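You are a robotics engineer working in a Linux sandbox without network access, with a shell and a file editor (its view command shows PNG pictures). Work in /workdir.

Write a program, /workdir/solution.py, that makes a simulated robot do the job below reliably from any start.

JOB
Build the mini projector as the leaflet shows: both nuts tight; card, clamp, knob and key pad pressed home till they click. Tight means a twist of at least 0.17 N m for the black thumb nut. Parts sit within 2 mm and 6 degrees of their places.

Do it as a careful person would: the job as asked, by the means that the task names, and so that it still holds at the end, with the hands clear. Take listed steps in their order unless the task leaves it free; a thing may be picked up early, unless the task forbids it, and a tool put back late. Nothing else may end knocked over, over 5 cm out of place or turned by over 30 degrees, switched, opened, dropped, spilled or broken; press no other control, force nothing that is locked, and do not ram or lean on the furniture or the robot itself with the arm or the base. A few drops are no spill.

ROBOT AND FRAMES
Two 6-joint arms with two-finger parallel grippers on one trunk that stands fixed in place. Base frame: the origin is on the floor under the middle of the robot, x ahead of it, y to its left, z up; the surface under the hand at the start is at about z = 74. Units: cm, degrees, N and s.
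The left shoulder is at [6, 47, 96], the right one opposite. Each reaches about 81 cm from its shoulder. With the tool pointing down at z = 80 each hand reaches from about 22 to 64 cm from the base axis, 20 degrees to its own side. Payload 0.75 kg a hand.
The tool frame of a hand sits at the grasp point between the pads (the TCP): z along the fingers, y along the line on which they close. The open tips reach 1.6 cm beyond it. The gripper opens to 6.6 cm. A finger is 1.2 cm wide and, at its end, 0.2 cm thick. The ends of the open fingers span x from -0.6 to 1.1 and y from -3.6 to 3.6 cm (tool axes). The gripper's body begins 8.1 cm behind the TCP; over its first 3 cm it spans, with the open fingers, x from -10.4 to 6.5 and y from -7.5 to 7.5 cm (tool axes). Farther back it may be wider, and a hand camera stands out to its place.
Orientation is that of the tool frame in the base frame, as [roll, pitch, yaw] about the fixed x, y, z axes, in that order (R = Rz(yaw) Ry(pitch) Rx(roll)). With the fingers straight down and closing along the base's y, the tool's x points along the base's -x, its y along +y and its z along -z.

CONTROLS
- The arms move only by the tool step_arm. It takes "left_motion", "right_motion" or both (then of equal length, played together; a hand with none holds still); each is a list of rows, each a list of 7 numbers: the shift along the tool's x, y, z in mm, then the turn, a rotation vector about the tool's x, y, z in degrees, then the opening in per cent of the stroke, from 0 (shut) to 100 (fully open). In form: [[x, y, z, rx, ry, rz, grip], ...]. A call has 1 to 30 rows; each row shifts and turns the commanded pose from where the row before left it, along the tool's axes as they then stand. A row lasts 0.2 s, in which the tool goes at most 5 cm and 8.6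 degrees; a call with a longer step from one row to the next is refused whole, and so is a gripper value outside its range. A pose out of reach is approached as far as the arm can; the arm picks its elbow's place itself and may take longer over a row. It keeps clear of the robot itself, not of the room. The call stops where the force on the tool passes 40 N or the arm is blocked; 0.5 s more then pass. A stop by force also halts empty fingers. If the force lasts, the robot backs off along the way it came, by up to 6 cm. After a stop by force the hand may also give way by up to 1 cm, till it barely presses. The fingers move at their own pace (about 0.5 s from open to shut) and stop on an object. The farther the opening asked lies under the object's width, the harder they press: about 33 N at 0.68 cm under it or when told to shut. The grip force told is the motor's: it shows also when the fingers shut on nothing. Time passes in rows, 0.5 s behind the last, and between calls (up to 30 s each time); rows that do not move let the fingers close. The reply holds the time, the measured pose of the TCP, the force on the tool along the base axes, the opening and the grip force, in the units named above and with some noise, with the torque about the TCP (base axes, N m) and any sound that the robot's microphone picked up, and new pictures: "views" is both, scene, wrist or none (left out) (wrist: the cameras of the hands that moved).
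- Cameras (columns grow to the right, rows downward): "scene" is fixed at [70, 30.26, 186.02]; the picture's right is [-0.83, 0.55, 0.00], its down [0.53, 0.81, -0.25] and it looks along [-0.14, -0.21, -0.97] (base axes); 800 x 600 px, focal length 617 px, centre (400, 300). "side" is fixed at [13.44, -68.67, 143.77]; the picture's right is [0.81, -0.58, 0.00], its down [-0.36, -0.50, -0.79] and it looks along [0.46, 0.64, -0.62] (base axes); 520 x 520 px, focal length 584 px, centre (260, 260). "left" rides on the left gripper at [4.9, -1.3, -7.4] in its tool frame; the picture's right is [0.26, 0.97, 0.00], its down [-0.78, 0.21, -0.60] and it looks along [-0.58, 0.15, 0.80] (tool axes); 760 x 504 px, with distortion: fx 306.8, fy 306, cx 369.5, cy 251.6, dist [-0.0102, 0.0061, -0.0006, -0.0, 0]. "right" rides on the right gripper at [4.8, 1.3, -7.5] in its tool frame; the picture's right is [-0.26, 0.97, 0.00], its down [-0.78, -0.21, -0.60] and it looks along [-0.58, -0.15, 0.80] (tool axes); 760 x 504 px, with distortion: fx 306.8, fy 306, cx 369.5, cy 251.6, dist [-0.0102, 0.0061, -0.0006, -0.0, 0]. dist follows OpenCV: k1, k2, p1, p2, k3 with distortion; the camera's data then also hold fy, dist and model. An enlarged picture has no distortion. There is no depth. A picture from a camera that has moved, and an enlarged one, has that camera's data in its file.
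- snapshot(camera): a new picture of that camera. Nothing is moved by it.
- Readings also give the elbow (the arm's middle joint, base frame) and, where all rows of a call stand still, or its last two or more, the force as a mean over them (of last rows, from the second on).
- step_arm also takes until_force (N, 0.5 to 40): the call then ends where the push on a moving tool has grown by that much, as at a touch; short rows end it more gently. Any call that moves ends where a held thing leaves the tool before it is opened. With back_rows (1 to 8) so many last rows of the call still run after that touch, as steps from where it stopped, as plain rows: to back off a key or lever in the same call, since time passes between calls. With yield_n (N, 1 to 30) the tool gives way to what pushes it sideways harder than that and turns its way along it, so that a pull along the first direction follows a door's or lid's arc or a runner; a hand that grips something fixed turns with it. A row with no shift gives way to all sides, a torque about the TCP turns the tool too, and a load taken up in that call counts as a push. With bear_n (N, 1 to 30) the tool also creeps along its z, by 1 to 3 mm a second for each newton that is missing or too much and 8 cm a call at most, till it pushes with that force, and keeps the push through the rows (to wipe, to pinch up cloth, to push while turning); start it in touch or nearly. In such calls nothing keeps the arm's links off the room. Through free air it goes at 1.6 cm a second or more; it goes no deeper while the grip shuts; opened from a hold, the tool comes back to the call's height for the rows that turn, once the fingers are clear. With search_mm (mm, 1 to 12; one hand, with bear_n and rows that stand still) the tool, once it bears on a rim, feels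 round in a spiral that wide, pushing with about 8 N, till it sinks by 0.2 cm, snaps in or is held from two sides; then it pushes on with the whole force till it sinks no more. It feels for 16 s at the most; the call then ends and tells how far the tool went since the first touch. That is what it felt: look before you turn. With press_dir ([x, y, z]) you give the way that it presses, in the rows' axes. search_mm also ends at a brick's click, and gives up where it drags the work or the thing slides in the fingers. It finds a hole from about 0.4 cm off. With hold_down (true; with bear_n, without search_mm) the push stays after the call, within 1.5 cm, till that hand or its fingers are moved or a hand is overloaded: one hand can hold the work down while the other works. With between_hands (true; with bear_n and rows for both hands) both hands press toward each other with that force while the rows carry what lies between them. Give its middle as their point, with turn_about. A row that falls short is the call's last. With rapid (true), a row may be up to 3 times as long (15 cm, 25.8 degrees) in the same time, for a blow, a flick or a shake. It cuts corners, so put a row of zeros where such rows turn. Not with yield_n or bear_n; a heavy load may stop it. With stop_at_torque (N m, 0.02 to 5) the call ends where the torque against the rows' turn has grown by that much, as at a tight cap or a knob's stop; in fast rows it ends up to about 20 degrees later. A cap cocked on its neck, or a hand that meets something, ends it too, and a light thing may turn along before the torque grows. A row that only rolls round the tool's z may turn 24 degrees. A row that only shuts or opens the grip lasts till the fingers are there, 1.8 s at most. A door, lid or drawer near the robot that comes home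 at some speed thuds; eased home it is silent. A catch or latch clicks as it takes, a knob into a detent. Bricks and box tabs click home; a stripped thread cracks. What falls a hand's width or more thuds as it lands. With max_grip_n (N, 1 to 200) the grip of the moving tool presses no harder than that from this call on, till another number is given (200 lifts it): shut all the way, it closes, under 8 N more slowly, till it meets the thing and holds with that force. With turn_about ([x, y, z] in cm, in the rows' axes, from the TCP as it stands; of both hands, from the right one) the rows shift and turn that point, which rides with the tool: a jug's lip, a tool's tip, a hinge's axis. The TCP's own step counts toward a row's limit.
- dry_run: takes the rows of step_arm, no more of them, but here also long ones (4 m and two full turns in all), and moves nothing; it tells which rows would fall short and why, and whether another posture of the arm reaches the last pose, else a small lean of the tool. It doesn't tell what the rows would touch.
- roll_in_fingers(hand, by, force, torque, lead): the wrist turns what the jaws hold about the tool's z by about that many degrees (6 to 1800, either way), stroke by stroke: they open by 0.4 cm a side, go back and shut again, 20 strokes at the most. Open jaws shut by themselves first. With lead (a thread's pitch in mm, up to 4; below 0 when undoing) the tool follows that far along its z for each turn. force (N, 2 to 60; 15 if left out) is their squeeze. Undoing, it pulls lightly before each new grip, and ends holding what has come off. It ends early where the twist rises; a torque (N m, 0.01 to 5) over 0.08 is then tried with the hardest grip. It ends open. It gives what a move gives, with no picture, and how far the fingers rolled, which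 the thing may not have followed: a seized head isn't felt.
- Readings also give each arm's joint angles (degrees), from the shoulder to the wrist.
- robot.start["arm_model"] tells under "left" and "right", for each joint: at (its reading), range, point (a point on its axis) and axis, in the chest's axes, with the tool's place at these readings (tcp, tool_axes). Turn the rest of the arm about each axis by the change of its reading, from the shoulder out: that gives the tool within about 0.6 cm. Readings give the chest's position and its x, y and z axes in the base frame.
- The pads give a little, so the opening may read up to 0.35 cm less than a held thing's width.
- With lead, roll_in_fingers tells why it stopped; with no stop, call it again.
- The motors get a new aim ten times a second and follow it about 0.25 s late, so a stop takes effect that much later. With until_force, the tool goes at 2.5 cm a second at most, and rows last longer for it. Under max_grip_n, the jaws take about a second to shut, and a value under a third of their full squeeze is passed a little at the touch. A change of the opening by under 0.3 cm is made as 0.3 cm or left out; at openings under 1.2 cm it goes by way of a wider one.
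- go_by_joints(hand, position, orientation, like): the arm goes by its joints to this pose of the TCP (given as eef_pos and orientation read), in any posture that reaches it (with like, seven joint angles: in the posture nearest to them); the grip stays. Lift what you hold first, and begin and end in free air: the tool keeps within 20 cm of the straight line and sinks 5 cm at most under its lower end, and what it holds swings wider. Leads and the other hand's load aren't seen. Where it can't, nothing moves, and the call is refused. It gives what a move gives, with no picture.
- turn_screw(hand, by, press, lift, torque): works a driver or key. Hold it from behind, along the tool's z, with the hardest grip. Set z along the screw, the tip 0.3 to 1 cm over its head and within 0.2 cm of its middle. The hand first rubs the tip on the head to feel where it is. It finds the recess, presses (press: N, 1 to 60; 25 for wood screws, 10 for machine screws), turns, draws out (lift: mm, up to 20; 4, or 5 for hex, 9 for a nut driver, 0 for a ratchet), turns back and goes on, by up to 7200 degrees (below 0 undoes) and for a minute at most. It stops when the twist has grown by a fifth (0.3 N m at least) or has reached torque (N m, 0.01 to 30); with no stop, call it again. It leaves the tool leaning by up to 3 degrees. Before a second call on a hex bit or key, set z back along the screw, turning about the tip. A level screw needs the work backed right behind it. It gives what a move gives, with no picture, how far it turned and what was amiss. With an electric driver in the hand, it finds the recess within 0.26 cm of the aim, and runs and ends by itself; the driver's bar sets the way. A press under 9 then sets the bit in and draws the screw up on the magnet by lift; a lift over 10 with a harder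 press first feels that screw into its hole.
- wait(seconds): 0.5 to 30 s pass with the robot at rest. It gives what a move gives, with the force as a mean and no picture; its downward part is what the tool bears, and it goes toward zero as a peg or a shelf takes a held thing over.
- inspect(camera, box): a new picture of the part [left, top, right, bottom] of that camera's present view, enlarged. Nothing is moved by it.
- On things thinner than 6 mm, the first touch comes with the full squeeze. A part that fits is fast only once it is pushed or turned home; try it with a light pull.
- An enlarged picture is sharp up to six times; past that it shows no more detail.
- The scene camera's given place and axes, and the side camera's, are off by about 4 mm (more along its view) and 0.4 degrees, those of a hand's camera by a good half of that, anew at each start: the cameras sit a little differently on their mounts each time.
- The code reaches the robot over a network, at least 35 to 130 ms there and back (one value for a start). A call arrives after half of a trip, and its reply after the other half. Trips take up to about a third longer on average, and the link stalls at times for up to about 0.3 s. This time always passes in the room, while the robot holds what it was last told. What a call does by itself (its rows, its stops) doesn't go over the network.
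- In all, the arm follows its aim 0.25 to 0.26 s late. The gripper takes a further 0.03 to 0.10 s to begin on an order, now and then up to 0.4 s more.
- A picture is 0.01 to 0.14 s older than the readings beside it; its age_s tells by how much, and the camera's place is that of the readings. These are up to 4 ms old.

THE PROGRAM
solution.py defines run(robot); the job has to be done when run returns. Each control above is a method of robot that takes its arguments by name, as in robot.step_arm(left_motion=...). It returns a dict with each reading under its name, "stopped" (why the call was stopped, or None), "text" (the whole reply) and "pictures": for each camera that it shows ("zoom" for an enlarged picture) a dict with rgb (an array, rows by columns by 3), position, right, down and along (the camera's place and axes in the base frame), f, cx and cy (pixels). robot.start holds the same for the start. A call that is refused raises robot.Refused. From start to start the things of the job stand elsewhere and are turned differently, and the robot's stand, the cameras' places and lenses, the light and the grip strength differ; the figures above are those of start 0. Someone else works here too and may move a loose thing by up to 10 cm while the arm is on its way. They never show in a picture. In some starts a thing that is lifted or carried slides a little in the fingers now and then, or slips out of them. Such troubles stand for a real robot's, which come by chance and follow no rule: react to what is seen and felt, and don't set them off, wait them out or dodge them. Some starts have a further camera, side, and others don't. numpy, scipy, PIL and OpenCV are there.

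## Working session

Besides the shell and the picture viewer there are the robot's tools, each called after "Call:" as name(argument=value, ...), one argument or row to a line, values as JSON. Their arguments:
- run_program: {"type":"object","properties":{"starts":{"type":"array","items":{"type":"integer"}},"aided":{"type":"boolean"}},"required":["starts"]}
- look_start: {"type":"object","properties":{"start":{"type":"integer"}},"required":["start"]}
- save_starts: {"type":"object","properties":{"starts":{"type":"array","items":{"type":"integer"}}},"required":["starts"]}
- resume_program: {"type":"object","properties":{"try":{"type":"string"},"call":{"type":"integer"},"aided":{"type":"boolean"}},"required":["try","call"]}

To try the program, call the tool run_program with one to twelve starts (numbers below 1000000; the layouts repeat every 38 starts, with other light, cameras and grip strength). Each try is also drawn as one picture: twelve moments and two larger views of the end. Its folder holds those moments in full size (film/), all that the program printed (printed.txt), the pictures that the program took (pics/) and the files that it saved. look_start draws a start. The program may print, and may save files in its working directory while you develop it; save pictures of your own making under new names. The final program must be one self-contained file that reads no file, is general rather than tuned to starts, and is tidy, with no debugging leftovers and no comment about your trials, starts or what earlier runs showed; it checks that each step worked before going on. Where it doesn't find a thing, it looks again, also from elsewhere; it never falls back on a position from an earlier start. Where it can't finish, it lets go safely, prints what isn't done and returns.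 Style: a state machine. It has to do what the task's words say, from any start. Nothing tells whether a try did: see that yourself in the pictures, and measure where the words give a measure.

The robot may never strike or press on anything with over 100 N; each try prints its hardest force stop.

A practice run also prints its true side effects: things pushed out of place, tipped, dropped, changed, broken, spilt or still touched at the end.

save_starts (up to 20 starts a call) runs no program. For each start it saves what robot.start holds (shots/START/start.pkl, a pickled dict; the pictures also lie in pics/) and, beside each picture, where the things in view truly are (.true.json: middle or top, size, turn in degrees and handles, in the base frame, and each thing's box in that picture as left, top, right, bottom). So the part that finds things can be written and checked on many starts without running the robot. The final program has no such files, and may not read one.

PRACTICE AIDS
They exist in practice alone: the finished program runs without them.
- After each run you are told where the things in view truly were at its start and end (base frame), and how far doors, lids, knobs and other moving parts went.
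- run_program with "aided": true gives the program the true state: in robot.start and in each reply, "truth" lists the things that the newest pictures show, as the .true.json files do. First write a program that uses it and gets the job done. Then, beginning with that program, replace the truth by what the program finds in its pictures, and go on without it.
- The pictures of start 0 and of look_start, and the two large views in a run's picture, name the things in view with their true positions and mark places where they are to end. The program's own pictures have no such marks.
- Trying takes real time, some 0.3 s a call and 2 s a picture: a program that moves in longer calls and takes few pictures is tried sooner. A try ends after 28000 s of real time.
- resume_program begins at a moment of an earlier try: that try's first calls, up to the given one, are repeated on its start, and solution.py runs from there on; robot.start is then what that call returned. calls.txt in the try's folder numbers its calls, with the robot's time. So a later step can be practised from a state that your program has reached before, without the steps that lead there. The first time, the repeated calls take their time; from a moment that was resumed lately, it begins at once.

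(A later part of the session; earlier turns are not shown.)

```bash
cd /workdir; cat src/10_geom.py src/20_shape.py src/30_parts.py
```

```text
import collections
import functools
import itertools
import math

import cv2
import numpy as np
from scipy.spatial import ConvexHull
from scipy.spatial.transform import Rotation

TABLE = 74.0
HANDS = ("left", "right")
UP = np.array([0.0, 0.0, 1.0])
DEG = math.pi / 180


# ---------------------------------------------------------------- rigid poses (4 x 4, cm)

def shift(x=0.0, y=0.0, z=0.0):
    T = np.eye(4)
    T[:3, 3] = x, y, z
    return T


def turn(axis, degrees):
    """Rotation about the x (0), y (1) or z (2) axis."""
    c, s = math.cos(degrees * DEG), math.sin(degrees * DEG)
    i, j = (axis + 1) % 3, (axis + 2) % 3
    T = np.eye(4)
    T[i, i] = T[j, j] = c
    T[i, j], T[j, i] = -s, s
    return T


def inv(T):
    out = np.eye(4)
    out[:3, :3] = T[:3, :3].T
    out[:3, 3] = -T[:3, :3].T @ T[:3, 3]
    return out


def apply(T, points):
    return np.asarray(points) @ T[:3, :3].T + T[:3, 3]


def from_twist(v):
    """Pose from a shift (cm) and a rotation vector (radians)."""
    T = np.eye(4)
    T[:3, :3] = cv2.Rodrigues(np.asarray(v[3:6], float))[0]
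    T[:3, 3] = v[:3]
    return T


def to_twist(T):
    return np.r_[T[:3, 3], Rotation.from_matrix(T[:3, :3]).as_rotvec()]


def adjoint(T):
    """Carries a twist from the frame's own axes and origin to those of its parent."""
    A = np.kron(np.eye(2), T[:3, :3])
    A[:3, 3:] = np.cross(T[:3, 3], T[:3, :3].T).T
    return A


def blend(A, B, t):
    return A @ from_twist(t * to_twist(inv(A) @ B))


def gap(A, B):
    """Distance (cm) and angle (degrees) between two poses."""
    cos = (np.trace(A[:3, :3].T @ B[:3, :3]) - 1) / 2
    return float(np.linalg.norm(A[:3, 3] - B[:3, 3])), math.acos(min(1.0, max(-1.0, cos))) / DEG


def unit(v):
    v = np.asarray(v, float)
    return v / np.maximum(np.linalg.norm(v, axis=-1, keepdims=True), 1e-12)


def wrap(degrees):
    return (degrees + 180.0) % 360.0 - 180.0


def heading(T, axis=0):
    return math.atan2(T[1, axis], T[0, axis]) / DEG


def raised(T, height):
    return shift(z=height) @ T


def tool_down(x, y, z, yaw=0.0, lean=0.0):
    """Tool pose with the fingers down; at yaw 0 the camera side faces the robot."""
    return shift(x, y, z) @ turn(2, yaw) @ turn(1, 180 - lean)


# ---------------------------------------------------------------- arm kinematics

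MIRROR = {"left": -1.0, "right": 1.0}
SHOULDER = {"left": np.array([6.0, 47.0, 96.0]), "right": np.array([6.0, -47.0, 96.0])}
ELBOW_AHEAD, ELBOW_UP, FOREARM, HAND_LENGTH = 5.955, 30.0, 30.0, 19.97
UPPER_ARM = math.hypot(ELBOW_AHEAD, ELBOW_UP)
JOINT_LOW = np.array([-120.0, -98.0, 25.0, -100.0, 14.0, -168.0])
JOINT_HIGH = np.array([120.0, 69.3, 172.0, 100.0, 120.0, 168.0])
LINK_MASSES = ((1, 1.3, (2, 0, 15)), (2, 1.1, (15, 0, 0)), (4, 0.4, (2, 0, 0)), (5, 0.7, (8, 0, 1.5)))


def link_frames(hand, q):
    """Frames at the six joints (degrees) and, last, the tool frame."""
    s = MIRROR[hand]
    waist = shift(*SHOULDER[hand]) @ turn(2, s * q[0])
    upper = waist @ turn(1, q[1])
    elbow = upper @ shift(ELBOW_AHEAD, 0, ELBOW_UP) @ turn(1, q[2] - 90)
    fore = elbow @ shift(FOREARM) @ turn(0, s * q[3])
    wrist = fore @ turn(1, q[4])
    palm = wrist @ turn(0, s * q[5])
    return [waist, upper, elbow, fore, wrist, palm, palm @ shift(HAND_LENGTH) @ turn(1, 90)]


def forward(hand, q):
    return link_frames(hand, q)[-1]


def jacobian(hand, q):
    """Tool motion (cm and radians, base axes) for a radian of each joint."""
    frames = link_frames(hand, q)
    s = MIRROR[hand]
    axes = np.array([F[:3, k] * sign for F, k, sign in zip(frames, (2, 1, 1, 0, 1, 0), (s, 1, 1, s, 1, s))])
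    levers = frames[-1][:3, 3] - np.array([F[:3, 3] for F in frames[:6]])
    return np.vstack([np.cross(axes, levers).T, axes.T])


def inverse(hand, T):
    """Joint angles for tool poses (... x 4 x 4), elbow up and wrist bent down; NaN out of reach."""
    s = MIRROR[hand]
    w = T[..., :3, 3] - HAND_LENGTH * T[..., :3, 2] - SHOULDER[hand]
    level, span = np.hypot(w[..., 0], w[..., 1]), np.linalg.norm(w, axis=-1)
    span = np.where((span < UPPER_ARM + FOREARM) & (level > 4), span, np.nan)
    bearing, crank = np.arctan2(w[..., 1], w[..., 0]), math.atan2(ELBOW_AHEAD, ELBOW_UP)
    elbow = np.arccos((span ** 2 - UPPER_ARM ** 2 - FOREARM ** 2) / (2 * UPPER_ARM * FOREARM)) + crank
    lift = np.arccos((span ** 2 + UPPER_ARM ** 2 - FOREARM ** 2) / (2 * UPPER_ARM * span))
    shoulder = math.pi / 2 - np.arctan2(w[..., 2], level) - lift - crank
    cb, sb, cp, sp = np.cos(bearing), np.sin(bearing), np.sin(shoulder + elbow), -np.cos(shoulder + elbow)
    along = np.einsum("...i,...ij->...j", np.stack([cb * cp, sb * cp, -sp], -1), T[..., :3, :3])
    x, y, z = T[..., 0, 2], T[..., 1, 2], T[..., 2, 2]
    twist = np.arctan2(cb * y - sb * x, -(cb * x + sb * y) * sp - cp * z)
    pitch, roll = np.arccos(np.clip(along[..., 2], -1, 1)), np.arctan2(along[..., 1], -along[..., 0])
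    return np.stack([s * bearing, shoulder, elbow, s * twist, pitch, s * roll], -1) / DEG


def strain(hand, T):
    """How awkward tool poses are for an arm: about 0 when at ease, infinite where it cannot go."""
    q = inverse(hand, T)
    allowed = ((q > JOINT_LOW) & (q < JOINT_HIGH)).all(-1)
    stretch, twist, roll = (np.maximum(v, 0) for v in (66 - q[..., 2], abs(q[..., 3]) - 40, abs(q[..., 5]) - 130))
    lean = np.arccos(np.clip(-T[..., 2, 2], -1, 1)) / DEG
    return np.where(allowed, (stretch / 24) ** 3 + (twist / 50) ** 2 + (roll / 50) ** 2 + (lean / 35) ** 2
                    + np.maximum(q[..., 1] - 65, 0) / 2, np.inf)


def gravity_torques(hand, q):
    """Torque (N m) that the arm's own weight puts on each joint."""
    frames, axes = link_frames(hand, q), jacobian(hand, q)[3:].T
    torques = np.zeros(6)
    for link, mass, centre in LINK_MASSES:
        levers = apply(frames[link], centre) - np.array([F[:3, 3] for F in frames[:link + 1]])
        torques[:link + 1] += (axes[:link + 1] * np.cross(levers, -0.0981 * mass * UP)).sum(1)
    return torques


# ---------------------------------------------------------------- solid models

class Solid:
    """A convex body of one colour. A ghost hides what is behind it but offers no edges."""

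    def __init__(self, points, colour, ghost=False):
        self.points = np.asarray(points, float)
        self.colour = np.asarray(colour, float)
        self.ghost = ghost

    def moved(self, T):
        return Solid(apply(T, self.points), self.colour, self.ghost)


def box(x, y, z, colour, ghost=False):
    """A box from its extents: each a (low, high) pair or a half width."""
    spans = [s if np.ndim(s) else (-s, s) for s in (x, y, z)]
    return Solid(list(itertools.product(*spans)), colour, ghost)


def lathe(profile, colour, x=0.0, y=0.0, sides=20, ghost=False):
    """An upright round body from (radius, height) pairs."""
    angles = (np.arange(sides) + 0.5) * 2 * math.pi / sides
    grow = 2 / (1 + math.cos(math.pi / sides))
    return Solid([(x + r * grow * math.cos(a), y + r * grow * math.sin(a), z) for r, z in profile for a in angles],
                 colour, ghost)


def disc(radius, z, colour, x=0.0, y=0.0, sides=20, ghost=False):
    return lathe([(radius, z[0]), (radius, z[1])], colour, x, y, sides, ghost)


def wall(inner, thick, span, z, lead, colour):
    """A wall facing -x at x = inner, with its upper inner edge bevelled by lead = (width, depth)."""
    outline = [(inner, z[0]), (inner + thick, z[0]), (inner + thick, z[1]), (inner + lead[0], z[1]),
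               (inner, z[1] - lead[1])]
    return Solid([(x, y, h) for x, h in outline for y in span], colour)


def pocket(T, half_x, half_y, thick, z, lead, colour):
    """Four bevelled walls round a rectangular seat."""
    ends = wall(half_y, thick, (-half_x - thick, half_x + thick), z, lead, colour)
    sides = wall(half_x, thick, (-half_y, half_y), z, lead, colour)
    return [(ends if angle % 180 else sides).moved(T @ turn(2, angle)) for angle in (0, 90, 180, 270)]


def hull_faces(points):
    """Face planes of a convex hull, and its edges as (vertex, vertex, face, face)."""
    hull = ConvexHull(points)
    _, first, face_of = np.unique(np.round(hull.equations * 2e3), axis=0, return_index=True, return_inverse=True)
    face_of = face_of.ravel()
    edges = []
    for k, (corners, others) in enumerate(zip(hull.simplices, hull.neighbors)):
        for j, other in enumerate(others):
            if other > k and face_of[other] != face_of[k]:
                edges.append((corners[j - 1], corners[j - 2], face_of[k], face_of[other]))
    return hull.equations[first], np.array(edges)


class Shape:
    """Convex solids joined into one rigid model, with points sampled along its edges."""

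    def __init__(self, solids, spacing=0.12):
        self.solids = solids
        planes, colours, edges, wire, self.face_start, self.vertex_start = [], [], [], [], [0], [0]
        for solid in solids:
            faces, links = hull_faces(solid.points)
            wire += [np.linspace(a, b, 2 + int(np.linalg.norm(b - a) / (4 * spacing))) for a, b in solid.points[links[:, :2]]]
            if not solid.ghost:
                edges.append(links + np.repeat([self.vertex_start[-1], self.face_start[-1]], 2))
            planes.append(faces)
            colours.append(np.tile(solid.colour, (len(faces), 1)))
            self.face_start.append(self.face_start[-1] + len(faces))
            self.vertex_start.append(self.vertex_start[-1] + len(solid.points))
        self.planes, self.colours = np.vstack(planes), np.vstack(colours)
        self.vertices = np.vstack([s.points for s in solids])
        self.wire = np.unique(np.vstack(wire).round(2), axis=0)
        self.low, self.high = self.vertices.min(0), self.vertices.max(0)
        self.centre = (self.low + self.high) / 2
        self.radius = float(np.linalg.norm(self.vertices - self.centre, axis=1).max())
        edges = np.vstack(edges) if edges else np.zeros((0, 4), int)
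        lengths = np.linalg.norm(self.vertices[edges[:, 1]] - self.vertices[edges[:, 0]], axis=1)
        counts = np.round(lengths / spacing).astype(int)
        self.links = np.repeat(edges, counts, axis=0)
        self.along = np.concatenate([(np.arange(n) + 0.5) / n for n in counts] + [[]])[:, None]
        a, b = self.vertices[self.links[:, 0]], self.vertices[self.links[:, 1]]
        self.samples, self.tangents = a + self.along * (b - a), unit(b - a)
        self.normals = self.planes[self.links[:, 2:], :3]
        self.smooth = (self.normals[:, 0] * self.normals[:, 1]).sum(1) > 0.88

    def distance(self, points, far):
        """The least distance of these points from the shape, below zero inside it, and far at the most."""
        points = points[((points > self.low - far) & (points < self.high + far)).all(1)]
        if not len(points):
            return far
        return min(far, float(np.maximum.reduceat(self.planes[:, :3] @ points.T + self.planes[:, 3:], self.face_start[:-1]).min()))


def clearance(shape, pose, items, far=1.0):
    """How close a posed shape comes to the (shape, pose) items."""
    centre = apply(pose, shape.centre)
    for other, place in items:
        if np.linalg.norm(apply(place, other.centre) - centre) < shape.radius + other.radius + far:
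            T = inv(place) @ pose
            far = min(far, other.distance(apply(T, shape.wire), max(far, 0)), shape.distance(apply(inv(T), other.wire), max(far, 0)))
    return far


# ---------------------------------------------------------------- the kit, measured in cm

CLOTH = (70, 105, 135)
GREY, DARK, STEEL, WHITE = (105, 105, 108), (42, 42, 44), (165, 165, 165), (210, 210, 205)
PINK, YELLOW = (190, 115, 125), (220, 185, 48)
FLOOR, LEAD = 0.4, (0.12, 0.12)
POSTS = ((8.3, 5.0), (-8.3, -5.0))
LID = 4.7
TIP, TIP_MIDDLE, FULL_OPENING = 1.6, 0.36, 6.6


def plate_guides(T, slots, half):
    """Two grooved uprights that take plates at these places along x."""
    solids = []
    for side in (T, T @ turn(2, 180)):
        solids.append(wall(half, 0.315, (slots[0] - 0.7, slots[-1] + 0.7), (FLOOR, 2.0), LEAD, GREY).moved(side @ turn(2, 90)))
        for x, s in itertools.product(slots, (1, -1)):
            rib = wall(0.385, 0.315, sorted((s * (half - 0.5), s * half)), (FLOOR, 2.0), LEAD, GREY)
            solids.append(rib.moved(side @ shift(x) @ turn(2, 90 - 90 * s)))
    return solids


def saddle(T, z, colour):
    """A bar with two horns that holds the lens barrel; z gives its foot, its top and the horns' top."""
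    horn = Solid([(x, s * y, h) for x, y, h in ((1.535, 0.3, z[0]), (1.93, 0.3, z[0]), (1.93, 0.3, z[2]),
                                                (1.535, 0.3, z[2] - 0.2), (1.7, 0.3, z[2])) for s in (1, -1)], colour)
    return [box(1.535, 0.3, z[:2], colour).moved(T), horn.moved(T), horn.moved(T @ turn(2, 180))]


def posts():
    solids = []
    for x, y in POSTS:
        solids += [disc(0.43, (FLOOR, 5.6), GREY, x, y, 16), lathe([(0.3, 5.6), (0.3, 6.98), (0.2, 7.1)], STEEL, x, y, 14)]
    return solids


def chassis():
    solids = [box(9.1, 5.8, (0, FLOOR), (88, 88, 90))]
    for T in (np.eye(4), turn(2, 180)):
        solids += [box(9.5, (5.83, 6.2), (0, 1.2), GREY).moved(T), box((9.13, 9.5), 5.83, (0, 1.2), GREY).moved(T)]
    for x, y, half_x, half_y, top in ((-7.7, 2.4, 1.035, 2.535, 1.38), (-4.74, 2.4, 1.335, 2.535, 1.08),
                                      (3.7, -2.1, 0.335, 0.635, 1.29), (7.9, -2.1, 0.335, 0.635, 1.29),
                                      (1.3, -3.5, 1.135, 1.535, 1.08), (-6.6, -3.3, 0.635, 2.035, 1.58)):
        solids += pocket(shift(x, y), half_x, half_y, 0.275, (FLOOR, top), LEAD, GREY)
    solids += plate_guides(shift(-0.3, 2.4), (-2.1, -0.7, 0.7, 2.1), 2.535)
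    solids += plate_guides(shift(5.8, 2.4) @ turn(2, 45), (0,), 2.835)
    for y in (-3.475, -4.715):
        solids += saddle(shift(5.8, y), (FLOOR, 1.5, 2.95), GREY)
    for x, y in ((-4.8, -4.9), (-1.0, -2.6)):
        solids += [disc(0.45, (FLOOR, 0.88), GREY, x, y, 16), lathe([(0.2, 0.88), (0.2, 1.53), (0.11, 1.68)], GREY, x, y, 10)]
    solids += [disc(0.3, (FLOOR, 0.88), GREY, x, y, 14) for x, y in ((-4.8, -2.1), (-1.0, -4.9))]
    return solids + posts()


def lamp():
    metal = (165, 168, 175)
    solids = [box(1, 2.5, (0, 0.35), metal), box((0.52, 0.9), 2.49, (0.35, 4.4), metal),
              box((0.52, 0.9), 1.19, (4.4, 4.41), YELLOW), box((0.9, 0.95), 1.0, (1.33, 3.33), WHITE),
              box((0.9, 0.98), 0.6, (1.73, 2.93), YELLOW), box((-0.85, 0.52), 2.38, (0.35, 3.6), (55, 57, 62), True)]
    return solids + [box((-1, 0.52), 0.1, (0.35, 4.4), metal).moved(shift(0, 0.597 * i)) for i in range(-4, 5)]


def funnel():
    horn = [(x, s * y, 2.35 + t * z) for x, y, z in ((0.81, 2.22, 1.79), (-1.3, 0.91, 0.92)) for s in (1, -1) for t in (1, -1)]
    return [box(1.3, 2.5, (0, 0.27), DARK), box((0.81, 1.28), 2.48, (0.27, 4.4), DARK), Solid(horn, (190, 195, 200)),
            box((1.28, 1.29), 2.02, (0.63, 4.07), WHITE)]


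def board():
    solids = [box(2.4, 1.9, (0, 0.21), (40, 105, 55)), box(1.0, (-1.5, 0.1), (0.21, 2.0), (190, 190, 192))]
    solids += pocket(shift(-0.4, 1.1), 1.125, 0.325, 0.26, (0.21, 0.93), LEAD, (200, 195, 175))
    chips = (((-2.05, -1.35), (-0.7, 0.1)), ((1.3, 2.1), (-1.3, -0.5)), ((1.4, 2.0), (-0.16, 0.08)))
    return solids + [box(x, y, (0.21, 0.29), DARK) for x, y in chips]


def speaker():
    return [box(1.1, 1.5, (0, 2.2), DARK), disc(0.97, (2.2, 2.21), (195, 195, 190), sides=24)]


def tile(half_x, half_y, height, radius, colour):
    """An upright slab with rounded corners."""
    arc = [(half_y - radius + radius * math.cos(a), height / 2 - radius + radius * math.sin(a)) for a in np.radians((0, 45, 90))]
    return Solid([(s * half_x, t * y, height / 2 + u * z) for y, z in arc
                  for s, t, u in itertools.product((1, -1), repeat=3)], colour)


def card():
    return [box(1.1, 0.3, (0, 2.6), (175, 42, 42)), box(0.75, 0.305, (0.9, 2.1), (135, 120, 130), True)]


def plate(rim, pane, half=2.5):
    return [tile(0.35, half, 4.4, 0.2, rim), box(0.355, half - 0.5, (0.55, 3.85), pane, True)]


def fan():
    return [tile(0.6, 2.0, 4.0, 0.3, (52, 52, 52))]


def lens():
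    black, glass = (52, 52, 54), (85, 80, 150)
    rings = ((1.5, (-1.8, 3.1), black), (1.77, (0.38, 0.83), (175, 140, 50)), (1.75, (-3.1, -1.8), black),
             (1.2, (3.1, 3.11), glass), (1.25, (-3.11, -3.1), glass))
    return [disc(r, span, colour, sides=32).moved(shift(z=1.75) @ turn(0, -90)) for r, span, colour in rings]


def clamp():
    return [box(2.4, 0.6, (4.2, 4.8), YELLOW)] + [box(x, 0.6, (0, 4.2), YELLOW) for x in ((1.8, 2.4), (-2.4, -1.8))]


def cover():
    black = (50, 50, 52)
    solids = [box(9.5, 6.2, (0, LID), WHITE), box(3.55, 0.64, (6.1, 6.9), black)]
    solids += [box(x, 0.64, (LID, 6.1), black) for x in ((2.64, 3.55), (-3.55, -2.64))]
    solids += pocket(shift(-3.0, 3.9), 1.94, 0.945, 0.245, (LID, LID + 0.47), LEAD, black)
    solids += [disc(0.33, (LID, LID + 0.005), DARK, x, y, 14) for x, y in POSTS]
    return solids + [lathe([(0.3, LID), (0.3, LID + 0.8), (0.2, LID + 0.9)], STEEL, 5.8, -3.4, 14)]


def nut():
    return [disc(1.1, (0.4, 1.2), DARK, sides=28), disc(0.75, (0, 0.4), DARK, sides=20),
            disc(0.33, (1.2, 1.205), (15, 15, 17), sides=16)]


def keypad():
    return [box(1.87, 0.89, (0, 1.47), (120, 120, 122))] + [disc(0.42, (1.47, 1.53), DARK, x, 0, 16) for x in (-1.16, 0, 1.16)]


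def knob():
    return [lathe([(1.36, 0), (1.36, 1.27), (1.23, 1.4)], (60, 135, 130), sides=28)]


def rack():
    solids = [box(12.2, 4.0, (0, 0.6), PINK)]
    for x, half_x, half_y in ((-10, 0.35, 2.5), (-6, 0.35, 2.5), (-2, 0.35, 2.8), (2, 0.35, 2.5), (6, 0.35, 2.5), (10, 0.6, 2)):
        solids += pocket(shift(x), half_x + 0.07, half_y + 0.07, 0.4, (0.6, 1.88), LEAD, PINK)
    return solids


def card_stand():
    return [box(2.4, 1.8, (0, 0.5), PINK)] + pocket(np.eye(4), 1.17, 0.38, 0.4, (0.5, 1.28), LEAD, PINK)


def cradle():
    return [box(2.8, 3.0, (0, 0.39), PINK)] + [s for y in (-1.41, 1.19) for s in saddle(shift(0, y), (0.39, 0.92, 1.94), PINK)]


def leaflet():
    return [box((0, 0.15), 21.6, (0, 28), (205, 200, 190)).moved(turn(1, 31))]


def platform():
    return [box((-20, 18.2), 61.5, (TABLE + 1, 84.3), (60, 60, 62), True)] + [
        disc(7.5, (84.3, 102), DARK, 6, y, 8, True) for y in (47, -47)]


def fingers(opening, sweep=0.0):
    """The two fingers in the tool frame, with the room they sweep while opening farther."""
    def section(side, z, x, outer):
        return [(a, side * (opening / 2 + b), z) for a in x for b in (0.09 * (TIP - z), outer + sweep / 2)]

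    solids = []
    for side in (1, -1):
        waist = section(side, -2.0, (-1.373, 1.565), 1.737)
        root = section(side, -5.0, (-2.8, 2.3), 2.65) + section(side, -7.5, (-2.0, 2.05), 2.65)
        bulge = disc(1.0, sorted((side * (opening / 2 + 0.55), side * (opening / 2 + 2.65))), DARK, sides=12, ghost=True)
        solids += [Solid(section(side, TIP, (-0.143, 0.855), 0.109) + waist, DARK), Solid(waist + root, DARK, True),
                   bulge.moved(shift(1.93, 0, -4.85) @ turn(0, -90))]
    return solids


PALM = Shape([box(*spans, DARK, True) for spans in (((-2.2, 3.0), 7.6, (-10, -7.6)), ((3.0, 7.0), 3.5, (-10, -6.6)),
                                                    ((-10.4, -2), 4.0, (-13.5, -8.1)), (4, 4, (-23, -10)))], 0.25)
UPPER_LINK = Shape([box((-4, 9), 5, (-4, 34), DARK, True)], 0.5)
FORE_LINK = Shape([box((-3, 33), 4.5, 4, DARK, True)], 0.5)
PLATFORM = Shape(platform(), 0.4)


@functools.lru_cache(maxsize=None)
def jaws(opening, sweep=0.0):
    return Shape(fingers(opening, sweep))


# ---------------------------------------------------------------- the catalogue

HALF_TURN = (np.eye(4), turn(2, 180))
ROUND = tuple(turn(2, angle) for angle in range(0, 360, 30))
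SIDES = (np.eye(4), turn(0, 90), turn(0, -90), turn(1, 90), turn(1, -90), turn(0, 180))


class Kind:
    """A sort of thing. Twins are the turns that leave it the same, pinches are (closing axis, middle, width, cost),
    usual counts the sides it is met lying on, and sites are the (kind, pose) places of a holder."""

    def __init__(self, solids, twins=(np.eye(4),), pinches=(), usual=1, sites=(), spacing=0.12):
        self.shape, self.twins, self.pinches, self.usual, self.sites = Shape(solids, spacing), twins, pinches, usual, sites
        self.large, self.rests = self.shape.radius > 8, []
        for side in SIDES[:1] if self.large or sites else SIDES:
            if not any(np.allclose((side @ twin)[2, :3], rest[2, :3]) for twin in twins for rest in self.rests):
                centre, lowest = apply(side, self.shape.centre), apply(side, self.shape.vertices)[:, 2].min()
                self.rests.append(shift(-centre[0], -centre[1], TABLE - lowest) @ side)


def plate_kind(rim, pane, half=2.5):
    return Kind(plate(rim, pane, half), HALF_TURN, [(1, (0, 0, 3.4), 2 * half, 0), (0, (0, 0, 3.7), 0.7, 0.6),
                                                    (1, (0, 0, 2.2), 2 * half, 1.0), (2, (0, 0, 2.2), 4.4, 1.5)])


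def block_pinches(x, y, z, height):
    return [(0, (0, 0, height), x, 0), (1, (0, 0, height), y, 0), (2, (0, 0, z / 2), z, 1.0)]


KINDS = {
    "leaflet": Kind(leaflet(), spacing=0.4),
    "cover": Kind(cover(), pinches=[(1, (0, 0, 6.2), 1.28, 0)]),
    "chassis": Kind(chassis(), pinches=[(1, (-0.3, -0.04, 1.15), 0.815, 0), (0, (-0.3, -0.25, 1.35), 5.6, 0.8)]),
    "rack": Kind(rack(), sites=[(name, shift(x, 0, 0.6)) for name, x in (
        ("blue plate", -10), ("white plate", -6), ("mirror", -2), ("orange plate", 2), ("white plate", 6))]),
    "stand": Kind(card_stand(), HALF_TURN, sites=[("card", shift(z=0.5))]),
    "cradle": Kind(cradle(), sites=[("lens", shift(z=0.67))]),
    "board": Kind(board(), pinches=[(0, (0, -0.7, 1.0), 2.0, 0), (1, (0, -0.7, 1.3), 1.6, 0.3), (0, (0, -0.7, 0.2), 4.8, 1.5),
                                    (2, (0, -0.7, 1.0), 2.0, 1.5), (0, (-0.4, 1.2, 0.75), 2.77, 1.5)]),
    "speaker": Kind(speaker(), HALF_TURN, block_pinches(2.2, 3.0, 2.2, 1.3)),
    "card": Kind(card(), HALF_TURN, [(0, (0, 0, 1.8), 2.2, 0), (1, (0, 0, 1.8), 0.6, 0.3), (2, (0, 0, 1.3), 2.6, 1.0)]),
    "funnel": Kind(funnel(), pinches=[(1, (1.0, 0, 3.2), 4.96, 0), (0, (0, 0, 2.5), 2.59, 0.8), (2, (1.0, 0, 2.2), 4.4, 1.5)]),
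    "lamp": Kind(lamp(), pinches=[(1, (0, 0, 3.3), 4.98, 0), (0, (-0.05, 0, 3.6), 1.9, 0.4), (2, (0, 0, 2.2), 4.4, 1.5)]),
    "orange plate": plate_kind((225, 130, 50), (115, 115, 105)),
    "white plate": plate_kind((215, 212, 205), (150, 140, 145)),
    "blue plate": plate_kind((55, 85, 175), (65, 45, 55)),
    "mirror": plate_kind((65, 150, 80), (160, 130, 135), 2.8),
    "fan": Kind(fan(), HALF_TURN, [(1, (0, 0, 3.0), 4.0, 0), (0, (0, 0, 3.3), 1.2, 0.5), (2, (0, 0, 2.0), 4.0, 1.0)]),
    "lens": Kind(lens(), [shift(z=1.75) @ turn(1, angle) @ shift(z=-1.75) for angle in range(0, 360, 90)],
                 [(0, (0, -1.0, 1.45), 3.0, 0), (0, (0, 1.9, 1.45), 3.0, 0.6), (0, (0, 2.7, 1.5), 3.0, 1.5), (0, (0, -2.6, 1.5), 3.5, 1.2)]),
    "clamp": Kind(clamp(), HALF_TURN, [(0, (0, 0, 3.9), 4.8, 0), (1, (0, 0, 4.35), 1.2, 0.4), (2, (0, 0, 4.5), 0.6, 0.8),
                                       (0, (0, 0, 1.0), 4.8, 2.0)] + [
        (0, (x, 0, z), 0.6, 1.5) for x in (2.1, -2.1) for z in (0.8, 2.8)], usual=2),
    "nut": Kind(nut(), ROUND, [(0, (0, 0, 0.7), 2.2, 0), (2, (0.7, 0, 0.8), 0.8, 1.5)]),
    "keypad": Kind(keypad(), HALF_TURN, block_pinches(3.74, 1.78, 1.5, 0.75)),
    "knob": Kind(knob(), ROUND, [(0, (0, 0, 0.6), 2.72, 0), (2, (0, 0, 0.7), 1.4, 1.5)]),
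}
PAIRS = ("white plate", "nut")


Step = collections.namedtuple("Step", "name host seat depth finish")


def step(name, x, y, z, depth, finish=None, yaw=0, host="chassis"):
    """A part's seat in its host's frame, and how far it slides down its guides."""
    return Step(name, host, shift(x, y, z) @ turn(2, yaw), depth, finish)


LEAFLET_STEPS = (
    step("board", -2.9, -3.5, 0.88, 0.8),
    step("speaker", 1.3, -3.5, FLOOR, 0.68),
    step("card", -0.4, 1.1, 0.21, 0.72, "click", host="board"),
    step("funnel", -4.74, 2.4, FLOOR, 0.68),
    step("lamp", -7.7, 2.4, FLOOR, 0.98),
    step("orange plate", -1.0, 2.4, FLOOR, 1.6),
    step("white plate", -2.4, 2.4, FLOOR, 1.6),
    step("white plate", 1.8, 2.4, FLOOR, 1.6),
    step("blue plate", 0.4, 2.4, FLOOR, 1.6),
    step("fan", -6.6, -3.3, FLOOR, 1.18),
    step("mirror", 5.8, 2.4, FLOOR, 1.6, yaw=45),
    step("lens", 5.8, -4.7, 1.25, 1.3),
    step("clamp", 5.8, -2.1, FLOOR, 0.89, "click"),
    step("cover", 0, 0, 1.2, 1.5),
    step("nut", *POSTS[0], LID, 1.2, "screw", host="cover"),
    step("nut", *POSTS[1], LID, 1.2, "screw", host="cover"),
    step("keypad", -3.0, 3.9, LID, 0.47, "click", host="cover"),
    step("knob", 5.8, -3.4, LID, 0.9, "click", host="cover"),
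)
```

```bash
cd /workdir; cat src/40_vision.py src/45_match.py src/50_belief.py
```

```text
# ---------------------------------------------------------------- pictures and model fitting

class View:
    """A distortion-free picture and the frame of its camera (x right, y down, z ahead)."""

    def __init__(self, picture, camera):
        self.rgb = np.ascontiguousarray(picture["rgb"][..., :3])
        self.f = float(picture["f"])
        self.centre = np.array([picture["cx"], picture["cy"]], float) - 0.5
        self.size = np.array(self.rgb.shape[1::-1])
        self.camera, self.levels = camera, {}

    @property
    def pose(self):
        return self.camera.pose

    def pixels(self, local):
        return local[..., :2] / np.maximum(local[..., 2:], 0.05) * self.f + self.centre

    def project(self, points):
        return self.pixels(apply(inv(self.pose), points))

    def inside(self, uv, margin=2):
        return ((uv >= margin) & (uv <= self.size - 1 - margin)).all(-1)

    def on_plane(self, uv, z):
        """Where the rays of these pixels meet a level plane."""
        uv = np.asarray(uv, float)
        rays = np.concatenate([(uv - self.centre) / self.f, np.ones(uv.shape[:-1] + (1,))], -1) @ self.pose[:3, :3].T
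        return self.pose[:3, 3] + rays * ((z - self.pose[2, 3]) / np.minimum(rays[..., 2:], -1e-3))

    def scale_at(self, point):
        """Pixels to the centimetre at this place."""
        return self.f / max(1.0, apply(inv(self.pose), point)[2])

    def shrunk(self, factor):
        rgb = cv2.resize(self.rgb, None, fx=factor, fy=factor, interpolation=cv2.INTER_AREA)
        cx, cy = (self.centre + 0.5) * factor
        return View({"rgb": rgb, "f": self.f * factor, "cx": cx, "cy": cy}, self.camera)

    def tones(self, blur):
        """The picture's log colours, smoothed by so many pixels."""
        blur = round(blur * 2) / 2
        if blur not in self.levels:
            self.levels[blur] = tone(cv2.GaussianBlur(self.rgb.astype(np.float32), (0, 0), blur))
        return self.levels[blur]

    def departure(self):
        """Each pixel's tone less that of the blue table cloth."""
        tones = self.tones(0.5)
        some = tones[::3, ::3]
        blue = (some[..., 1] < -0.2) & (some[..., 2] < 0.1 - 0.25 * some[..., 1])
        return tones - (np.median(some[blue], axis=0) if blue.mean() > 0.03 else tone(CLOTH))

    def lookup(self, uv, blur):
        flat = uv.reshape(len(uv), -1, 2).astype(np.float32)
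        found = cv2.remap(self.tones(blur), flat, None, cv2.INTER_LINEAR, borderMode=cv2.BORDER_REPLICATE)
        return found.reshape(uv.shape[:-1] + (3,))


def camera_pose(picture):
    u, _, v = np.linalg.svd(np.array([picture["right"], picture["down"], picture["along"]], float).T)
    T = shift(*picture["position"])
    T[:3, :3] = u @ v
    return T


TONE_AXES = np.array([[0.45, 0.45, 0.45], [0.9, 0.0, -0.9], [-0.55, 1.1, -0.55]], np.float32)


def tone(rgb):
    """Lightness and two colour opponents, on a log scale so that light and colour cast are offsets."""
    logs = np.log(np.asarray(rgb, np.float32) + 10)
    return cv2.transform(logs, TONE_AXES) if logs.ndim == 3 else logs @ TONE_AXES.T


def cast(view, items, uv):
    """What the pixels would show of the (shape, pose) items: item index or -1, face, depth, colour."""
    rays = np.c_[(uv - view.centre) / view.f, np.ones(len(uv))].astype(np.float32)
    depth, owner, face = np.full(len(uv), np.inf, np.float32), np.full(len(uv), -1), np.zeros(len(uv), int)
    if not len(uv):
        return owner, face, depth, np.zeros((0, 3))
    u, v = np.ascontiguousarray(uv.T)
    to_camera = inv(view.pose)
    for k, (shape, pose) in enumerate(items):
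        T = to_camera @ pose
        local = apply(T, shape.vertices)
        corners, starts = view.pixels(local), shape.vertex_start[:-1]
        lows, highs = np.minimum.reduceat(corners, starts), np.maximum.reduceat(corners, starts)
        seen = (np.maximum.reduceat(local[:, 2], starts) > 0.1) & (lows < uv.max(0)).all(1) & (highs > uv.min(0)).all(1)
        normals = (shape.planes[:, :3] @ T[:3, :3].T).astype(np.float32)
        outside = (shape.planes[:, 3] - normals @ T[:3, 3]).astype(np.float32)
        for s in np.flatnonzero(seen):
            index = np.flatnonzero((u >= lows[s, 0]) & (u <= highs[s, 0]) & (v >= lows[s, 1]) & (v <= highs[s, 1]))
            if not len(index):
                continue
            a, b = shape.face_start[s], shape.face_start[s + 1]
            slope = normals[a:b] @ rays[index].T
            reach = -outside[a:b, None] / np.where(slope == 0, 1e-9, slope)
            entry = np.where(slope < 0, reach, -np.inf)
            near = entry.max(0)
            hit = (near < np.where(slope < 0, np.inf, reach).min(0)) & (near > 0) & (near < depth[index] - 1e-3)
            index = index[hit]
            depth[index], owner[index], face[index] = near[hit], k, a + entry[:, hit].argmax(0)
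    colour = np.tile(np.array(CLOTH, float), (len(uv), 1))
    for k, (shape, pose) in enumerate(items):
        faces = face[owner == k]
        colour[owner == k] = shape.colours[faces] * (0.68 + 0.32 * shape.planes[faces, :3] @ pose[2, :3])[:, None]
    return owner, face, depth, colour


class Outline:
    """The edges of a posed shape that a view should show, with the colour step expected across each."""

    def __init__(self, view, shape, pose, others, limit, side=1.3, only=None):
        T = inv(view.pose) @ pose
        facing = ((inv(T)[:3, 3] - shape.samples)[:, None] * shape.normals).sum(2) > 0
        local = apply(T, shape.samples)
        uv = view.pixels(local)
        wanted = np.where(shape.smooth, facing[:, 0] != facing[:, 1], facing.any(1))
        if only is not None:
            wanted &= only(shape.samples)
        index = np.flatnonzero(wanted & (local[:, 2] > 1) & view.inside(uv, 3))
        index = index[thin(len(index), 3 * limit)]
        local, uv = local[index], uv[index]
        run = view.pixels(local + 0.01 * shape.tangents[index] @ T[:3, :3].T) - uv
        normal = unit(run[:, ::-1] * [1, -1])
        owner, face, _, colour = cast(view, [(shape, pose)] + others, np.vstack([uv - side * normal, uv + side * normal]))
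        own = (owner == 0) & (face[:, None] == np.tile(shape.links[index, 2:], (2, 1))).any(1)
        tones = tone(colour).reshape(2, -1, 3)
        step = tones[1] - tones[0]
        strength = np.linalg.norm(step, axis=1)
        lengthwise = np.linalg.norm(run, axis=1) * local[:, 2] / view.f > 0.002
        keep = np.flatnonzero(own.reshape(2, -1).any(0) & (strength > 0.1) & lengthwise)
        keep = keep[thin(len(keep), limit)]
        self.view, self.index, self.uv, self.normal = view, index[keep], uv[keep], normal[keep]
        self.step, self.strength = unit(step[keep]).astype(np.float32), strength[keep]
        self.weight = np.clip(self.strength / 0.4, 0.3, 1.5)
        self.scale = view.f / local[keep, 2]
        axes = view.pose[:3, :3].T
        slide = (axes[None, :2] - (local[keep, :2] / local[keep, 2:])[:, :, None] * axes[2]) * self.scale[:, None, None]
        lever = (shape.samples[self.index] - shape.centre) @ pose[:3, :3].T
        self.motion = np.concatenate([slide, np.cross(lever[:, None], slide)], 2)

    def response(self, uv, blur):
        """How well the picture shows each edge at its places uv (edges x places x 2), from 0 to 1."""
        reach = self.normal[:, None] * (0.5 + blur)
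        seen = self.view.lookup(uv + reach, blur) - self.view.lookup(uv - reach, blur)
        agree = np.maximum(np.einsum("nkc,nc->nk", seen, self.step), 0)
        agree *= agree ** 2 / (np.einsum("nkc,nkc->nk", seen, seen) + 1e-6)
        return agree ** 2 / (agree ** 2 + (0.03 + 0.2 * self.strength[:, None]) ** 2), agree


def thin(count, limit):
    return np.arange(count) if count <= limit else np.sort(np.random.default_rng(0).choice(count, limit, False))


def nudged(shape, pose, delta):
    """The pose shifted, and turned about the shape's centre, in the frame's own axes."""
    centre = apply(pose, shape.centre)
    return shift(*centre) @ from_twist(delta) @ shift(*-centre) @ pose


def offset(shape, start, pose):
    centre = apply(start, shape.centre)
    return to_twist(shift(*-centre) @ pose @ inv(start) @ shift(*centre))


def spread(move, rise, tilt, spin):
    """Covariance of a pose from its deviations: level and upright in cm, tilt and spin in degrees."""
    return np.diag(np.square([move, move, rise, tilt * DEG, tilt * DEG, spin * DEG]))


def rough_poses(view, shape, pose, cov, others, count, only=None):
    """The few best alignments found by an annealed search through the prior."""
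    edges = Outline(view, shape, pose, others, 160, only=only)
    if len(edges.uv) < 8:
        return []
    root = np.linalg.cholesky(cov)
    motion = (edges.motion @ root).astype(np.float32)
    cells = 20
    cell = max(1.0, 3.0 * np.sqrt((motion ** 2).sum(2)).max(1).mean() / cells)
    grid = np.stack(np.meshgrid(*[np.arange(-cells, cells + 1)] * 2), -1).reshape(-1, 2).astype(np.float32) * cell
    places = edges.uv[:, None].astype(np.float32) + grid
    width = 2 * cells + 1
    patch = (edges.response(places, max(1.0, 0.5 * cell))[0] * (edges.weight / edges.weight.sum())[:, None])
    patch = patch.reshape(-1, width).astype(np.float32)
    wide = cv2.blur(cv2.dilate(patch, np.ones((3, 3), np.uint8)), (3, 3))
    base = (np.arange(len(motion)) * width * width).astype(np.int32)
    steps_u, steps_v = motion[:, 0].T / cell, motion[:, 1].T / cell

    def rate(trials, table):
        u = np.clip(trials @ steps_u + (cells + 0.5), 0, width - 1).astype(np.int32)
        v = np.clip(trials @ steps_v + (cells + 0.5), 0, width - 1).astype(np.int32)
        return table.ravel().take(base + v * width + u).sum(1) - 0.004 * (trials ** 2).sum(1)

    rng = np.random.default_rng(1)
    metric = np.einsum("nia,nib->ab", motion, motion) / len(motion) / cell ** 2
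    trials = (rng.standard_normal((2500, 6)) * 1.25).astype(np.float32)
    trials[0] = 0
    for size, table, kept in ((None, wide, 40), (1.5, wide, 16), (0.9, patch, 8), (0.5, patch, count)):
        if size:
            jitter = np.linalg.cholesky(np.linalg.inv(metric / size ** 2 + 4 * np.eye(6)))
            copies = np.repeat(trials, 1000 // len(trials), 0)
            trials = np.vstack([trials, copies + rng.standard_normal(copies.shape) @ jitter.T]).astype(np.float32)
        scores = rate(trials, table)
        best = []
        while len(best) < kept and scores.max() > -1:
            best.append((scores.max(), trials[scores.argmax()]))
            apart = trials - best[-1][1]
            scores[((apart @ metric) * apart).sum(1) < 9] = -1
        trials = np.array([t for _, t in best])
    return [nudged(shape, pose, root @ t) for score, t in best if score > 0.72 * best[0][0]]


class Fit:
    """A fitted pose with its covariance, the prior it began from, and a merit: about the share of edges found."""

    def __init__(self, pose, cov=None, start=None, prior=None, merit=0.0):
        self.pose, self.cov, self.start, self.prior, self.merit = pose, cov, start, prior, merit


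def edge_matches(edges, reach):
    """Candidate places along each edge's normal and how strongly the picture supports them."""
    pitch = max(0.5, reach / 12)
    steps = np.arange(-reach, reach + 0.01, pitch)
    level, raw = edges.response(edges.uv[:, None] + steps[None, :, None] * edges.normal[:, None], max(1.0, pitch))
    before, middle, after = raw[:, :-2], raw[:, 1:-1], raw[:, 2:]
    peak = (middle >= before) & (middle > after)
    fine = 0.5 * (before - after) / np.minimum(before - 2 * middle + after, -1e-6)
    return steps[1:-1] + pitch * np.where(peak, fine, 0), level[:, 1:-1] * peak


def refine(view, shape, pose, start, cov, others, reaches, limit=400, only=None):
    """Robust least squares on the edges, with the prior (start, cov)."""
    prior = np.linalg.inv(cov)
    for reach in reaches:
        edges = Outline(view, shape, pose, others, limit, only=only)
        if len(edges.uv) < 8:
            return Fit(pose)
        places, support = edge_matches(edges, reach)
        rows = np.einsum("ni,nia->na", edges.normal, edges.motion)
        weight, slack = edges.weight, 0.7 + 0.008 * edges.scale
        drift, delta = offset(shape, start, pose), np.zeros(6)
        for width in np.geomspace(max(reach / 2.5, 1.0), max(reach / 8, 0.5), 7):
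            sigma = np.maximum(width, slack)
            error = places - (rows @ delta)[:, None]
            odds = support * np.exp(-0.5 * (error / sigma[:, None]) ** 2)
            total = odds.sum(1)
            w = weight * total / (total + 0.15) / sigma ** 2 * min(1.0, 100 / len(rows))
            info = (rows.T * w) @ rows + prior
            pull = (odds * error).sum(1) / (total + 1e-9)
            delta = delta + np.linalg.solve(info, rows.T @ (w * pull) - prior @ (drift + delta))
        pose = nudged(shape, pose, delta)
    drift = offset(shape, start, pose)
    quality = float((weight * odds.max(1)).sum() / weight.sum())
    return Fit(pose, np.linalg.inv(info), start, cov, quality * len(rows) / (len(rows) + 10) - 0.002 * drift @ prior @ drift)


def fit(view, shape, start, cov, others=(), riders=(), count=3, only=None):
    """Aligns a shape with the view. Others stay where they are; riders move with the shape."""
    def context(pose):
        return list(others) + [(s, pose @ T) for s, T in riders]

    rough = rough_poses(view, shape, start, cov, context(start), count, only)
    tried = [refine(view, shape, T, start, cov, context(T), (9,), 200, only) for T in rough]
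    if not tried:
        return Fit(start)
    best = max(tried, key=lambda f: f.merit)
    return refine(view, shape, best.pose, start, cov, context(best.pose), (6, 3.5), only=only)


# ---------------------------------------------------------------- telling things from the cloth and from each other

def squash(departure):
    """Colour departures pressed into the unit ball, with shade counting for little."""
    departure = departure * np.array([0.22, 1, 1], np.float32)
    return departure / np.sqrt((departure ** 2).sum(-1, keepdims=True) + 0.09)


def silhouette(view, items, margin=0):
    mask = np.zeros(view.rgb.shape[:2], np.uint8)
    for shape, pose in items:
        local = apply(inv(view.pose) @ pose, shape.vertices)
        uv = np.clip(view.pixels(local), -2e4, 2e4).astype(np.int32)
        for a, b in zip(shape.vertex_start, shape.vertex_start[1:]):
            if local[a:b, 2].min() > 0.3:
                cv2.fillConvexPoly(mask, cv2.convexHull(uv[a:b]), 1)
    return cv2.dilate(mask, np.ones((2 * margin + 1,) * 2, np.uint8)) > 0


def table_outline(view):
    """The corners, in the base frame, of as much of the table as the view shows."""
    cloth = (np.linalg.norm(view.departure[..., 1:], axis=2) < 0.16).astype(np.uint8)
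    cloth = cv2.morphologyEx(cloth, cv2.MORPH_OPEN, np.ones((7, 7), np.uint8))
    _, labels, stats, _ = cv2.connectedComponentsWithStats(cloth)
    wide = 1 + np.flatnonzero(stats[1:, 4] >= 0.15 * stats[1:, 4].max(initial=1))
    rows, columns = np.nonzero(np.isin(labels, wide)[::2, ::2])
    points = view.on_plane(2.0 * np.c_[columns, rows], TABLE)[:, :2]
    return points[np.abs(points - (50, 0)).max(1) < 80]


def pixel_grid(low, high):
    return np.stack(np.meshgrid(np.arange(low[0], high[0]), np.arange(low[1], high[1])), -1).astype(float)


class Matcher:
    """Slides drawings of posed shapes over the free part of a view."""

    def __init__(self, view, free):
        self.view, self.pad = view, int(view.size.max() // 3)
        self.seen = squash(view.departure) * free[..., None]
        signal = np.dstack([2 * self.seen, -1.0 * free]).astype(np.float32)
        self.signal = np.pad(signal, ((self.pad,) * 2, (self.pad,) * 2, (0, 0)))

    def slide(self, parts, pose, reach):
        """The best pose within reach (pixels) and how much of the picture the parts explain there."""
        view, items = self.view, [(shape, pose @ T) for shape, T in parts]
        corners = np.vstack([view.project(apply(T, shape.vertices)) for shape, T in items])
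        low = np.maximum(np.floor(corners.min(0)).astype(int), reach - self.pad)
        high = np.minimum(np.ceil(corners.max(0)).astype(int) + 1, view.size + self.pad - reach)
        if (high <= low).any():
            return 0.0, pose
        grid = pixel_grid(low, high)
        drawing = squash(tone(cast(view, items, grid.reshape(-1, 2))[3]) - tone(CLOTH)).reshape(grid.shape[:2] + (3,))
        drawing = np.dstack([drawing, (drawing ** 2).sum(2)]).astype(np.float32)
        (left, top), (right, bottom) = low + self.pad - reach, high + self.pad + reach
        _, gain, _, step = cv2.minMaxLoc(cv2.matchTemplate(self.signal[top:bottom, left:right], drawing, cv2.TM_CCORR))
        centre = apply(pose, parts[0][0].centre)
        return gain, shift(*view.on_plane(view.project(centre) + step - reach, centre[2]) - centre) @ pose


def likeness(view, shape, pose, others):
    """How well the picture's colours agree with the shape's, from 0 to 1."""
    corners = view.project(apply(pose, shape.vertices))
    uv = np.random.default_rng(0).uniform(corners.min(0), corners.max(0), (900, 2))
    uv = uv[view.inside(uv)]
    owner, _, _, colour = cast(view, [(shape, pose)] + others, uv)
    columns, rows = np.round(uv[owner == 0]).astype(int).T
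    if len(rows) < 10:
        return 0.0
    error = squash(view.departure[rows, columns]) - squash(tone(colour[owner == 0]) - tone(CLOTH))
    return float(np.exp(-(error ** 2).sum(1) / 0.25).mean())


# ---------------------------------------------------------------- one Kalman filter for arms, cameras and things

class Belief:
    """The joint uncertainty of all frames, six error terms each."""

    def __init__(self):
        self.frames, self.cov = [], np.zeros((0, 0))

    def enrol(self, frame):
        self.frames.append(frame)
        self.cov = np.pad(self.cov, (0, 6))
        return slice(len(self.cov) - 6, len(self.cov))

    def update(self, H, innovation, noise):
        gain = np.linalg.solve(H @ self.cov @ H.T + noise, H @ self.cov).T
        self.cov -= gain @ H @ self.cov
        self.cov = (self.cov + self.cov.T) / 2
        change = gain @ innovation
        for frame in self.frames:
            frame.correct(change[frame.slot])


class Frame:
    """A pose relative to a parent frame. Its errors are a shift and a turn in the parent's axes."""

    def __init__(self, belief, parent, local, cov):
        self.belief, self.parent, self.local = belief, parent, local
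        self.slot = belief.enrol(self)
        self.loosen(cov)

    @property
    def pose(self):
        return self.parent.pose @ self.local if self.parent else self.local

    def attach(self, parent, pose, cov):
        self.parent, self.local = parent, inv(parent.pose) @ pose if parent else pose
        self.fade(0.0, cov)

    def loosen(self, cov):
        self.belief.cov[self.slot, self.slot] += cov

    def fade(self, keep, cov):
        self.belief.cov[self.slot] *= keep
        self.belief.cov[:, self.slot] *= keep
        self.loosen((1 - keep ** 2) * cov)

    def correct(self, change):
        origin = self.local[:3, 3]
        self.local = shift(*origin) @ from_twist(change) @ shift(*-origin) @ self.local

    def sway(self):
        """The twist about the base origin that each error term gives this frame."""
        H = self.parent.sway() if self.parent else np.zeros((6, len(self.belief.cov)))
        H[:, self.slot] += adjoint((self.parent.pose if self.parent else np.eye(4)) @ shift(*self.local[:3, 3]))
        return H

    def rides_on(self, other):
        return self.parent is not None and (self.parent is other or self.parent.rides_on(other))


class Joints(Frame):
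    """An arm's tool as its joints place it. Its errors are the offsets of the joint readings."""

    BENDING = np.array([0.0, 0.0, 0.05, 0.35, 0.4, 0.0])

    def __init__(self, belief, hand):
        super().__init__(belief, None, np.eye(4), np.diag(np.square(np.array([0.9, 0.6, 0.7, 1.6, 1.0, 1.4]) * DEG)))
        self.hand, self.offsets, self.read, self.bend = hand, np.zeros(6), np.zeros(6), np.zeros(6)

    def take(self, read):
        self.read, self.bend = read, self.BENDING * gravity_torques(self.hand, read)
        self.correct(np.zeros(6))

    def correct(self, change):
        self.offsets = self.offsets + change / DEG
        self.local = forward(self.hand, self.read + self.offsets + self.bend)

    def sway(self):
        H = np.zeros((6, len(self.belief.cov)))
        H[:, self.slot] = adjoint(shift(*self.local[:3, 3])) @ jacobian(self.hand, self.read + self.offsets)
        return H
```

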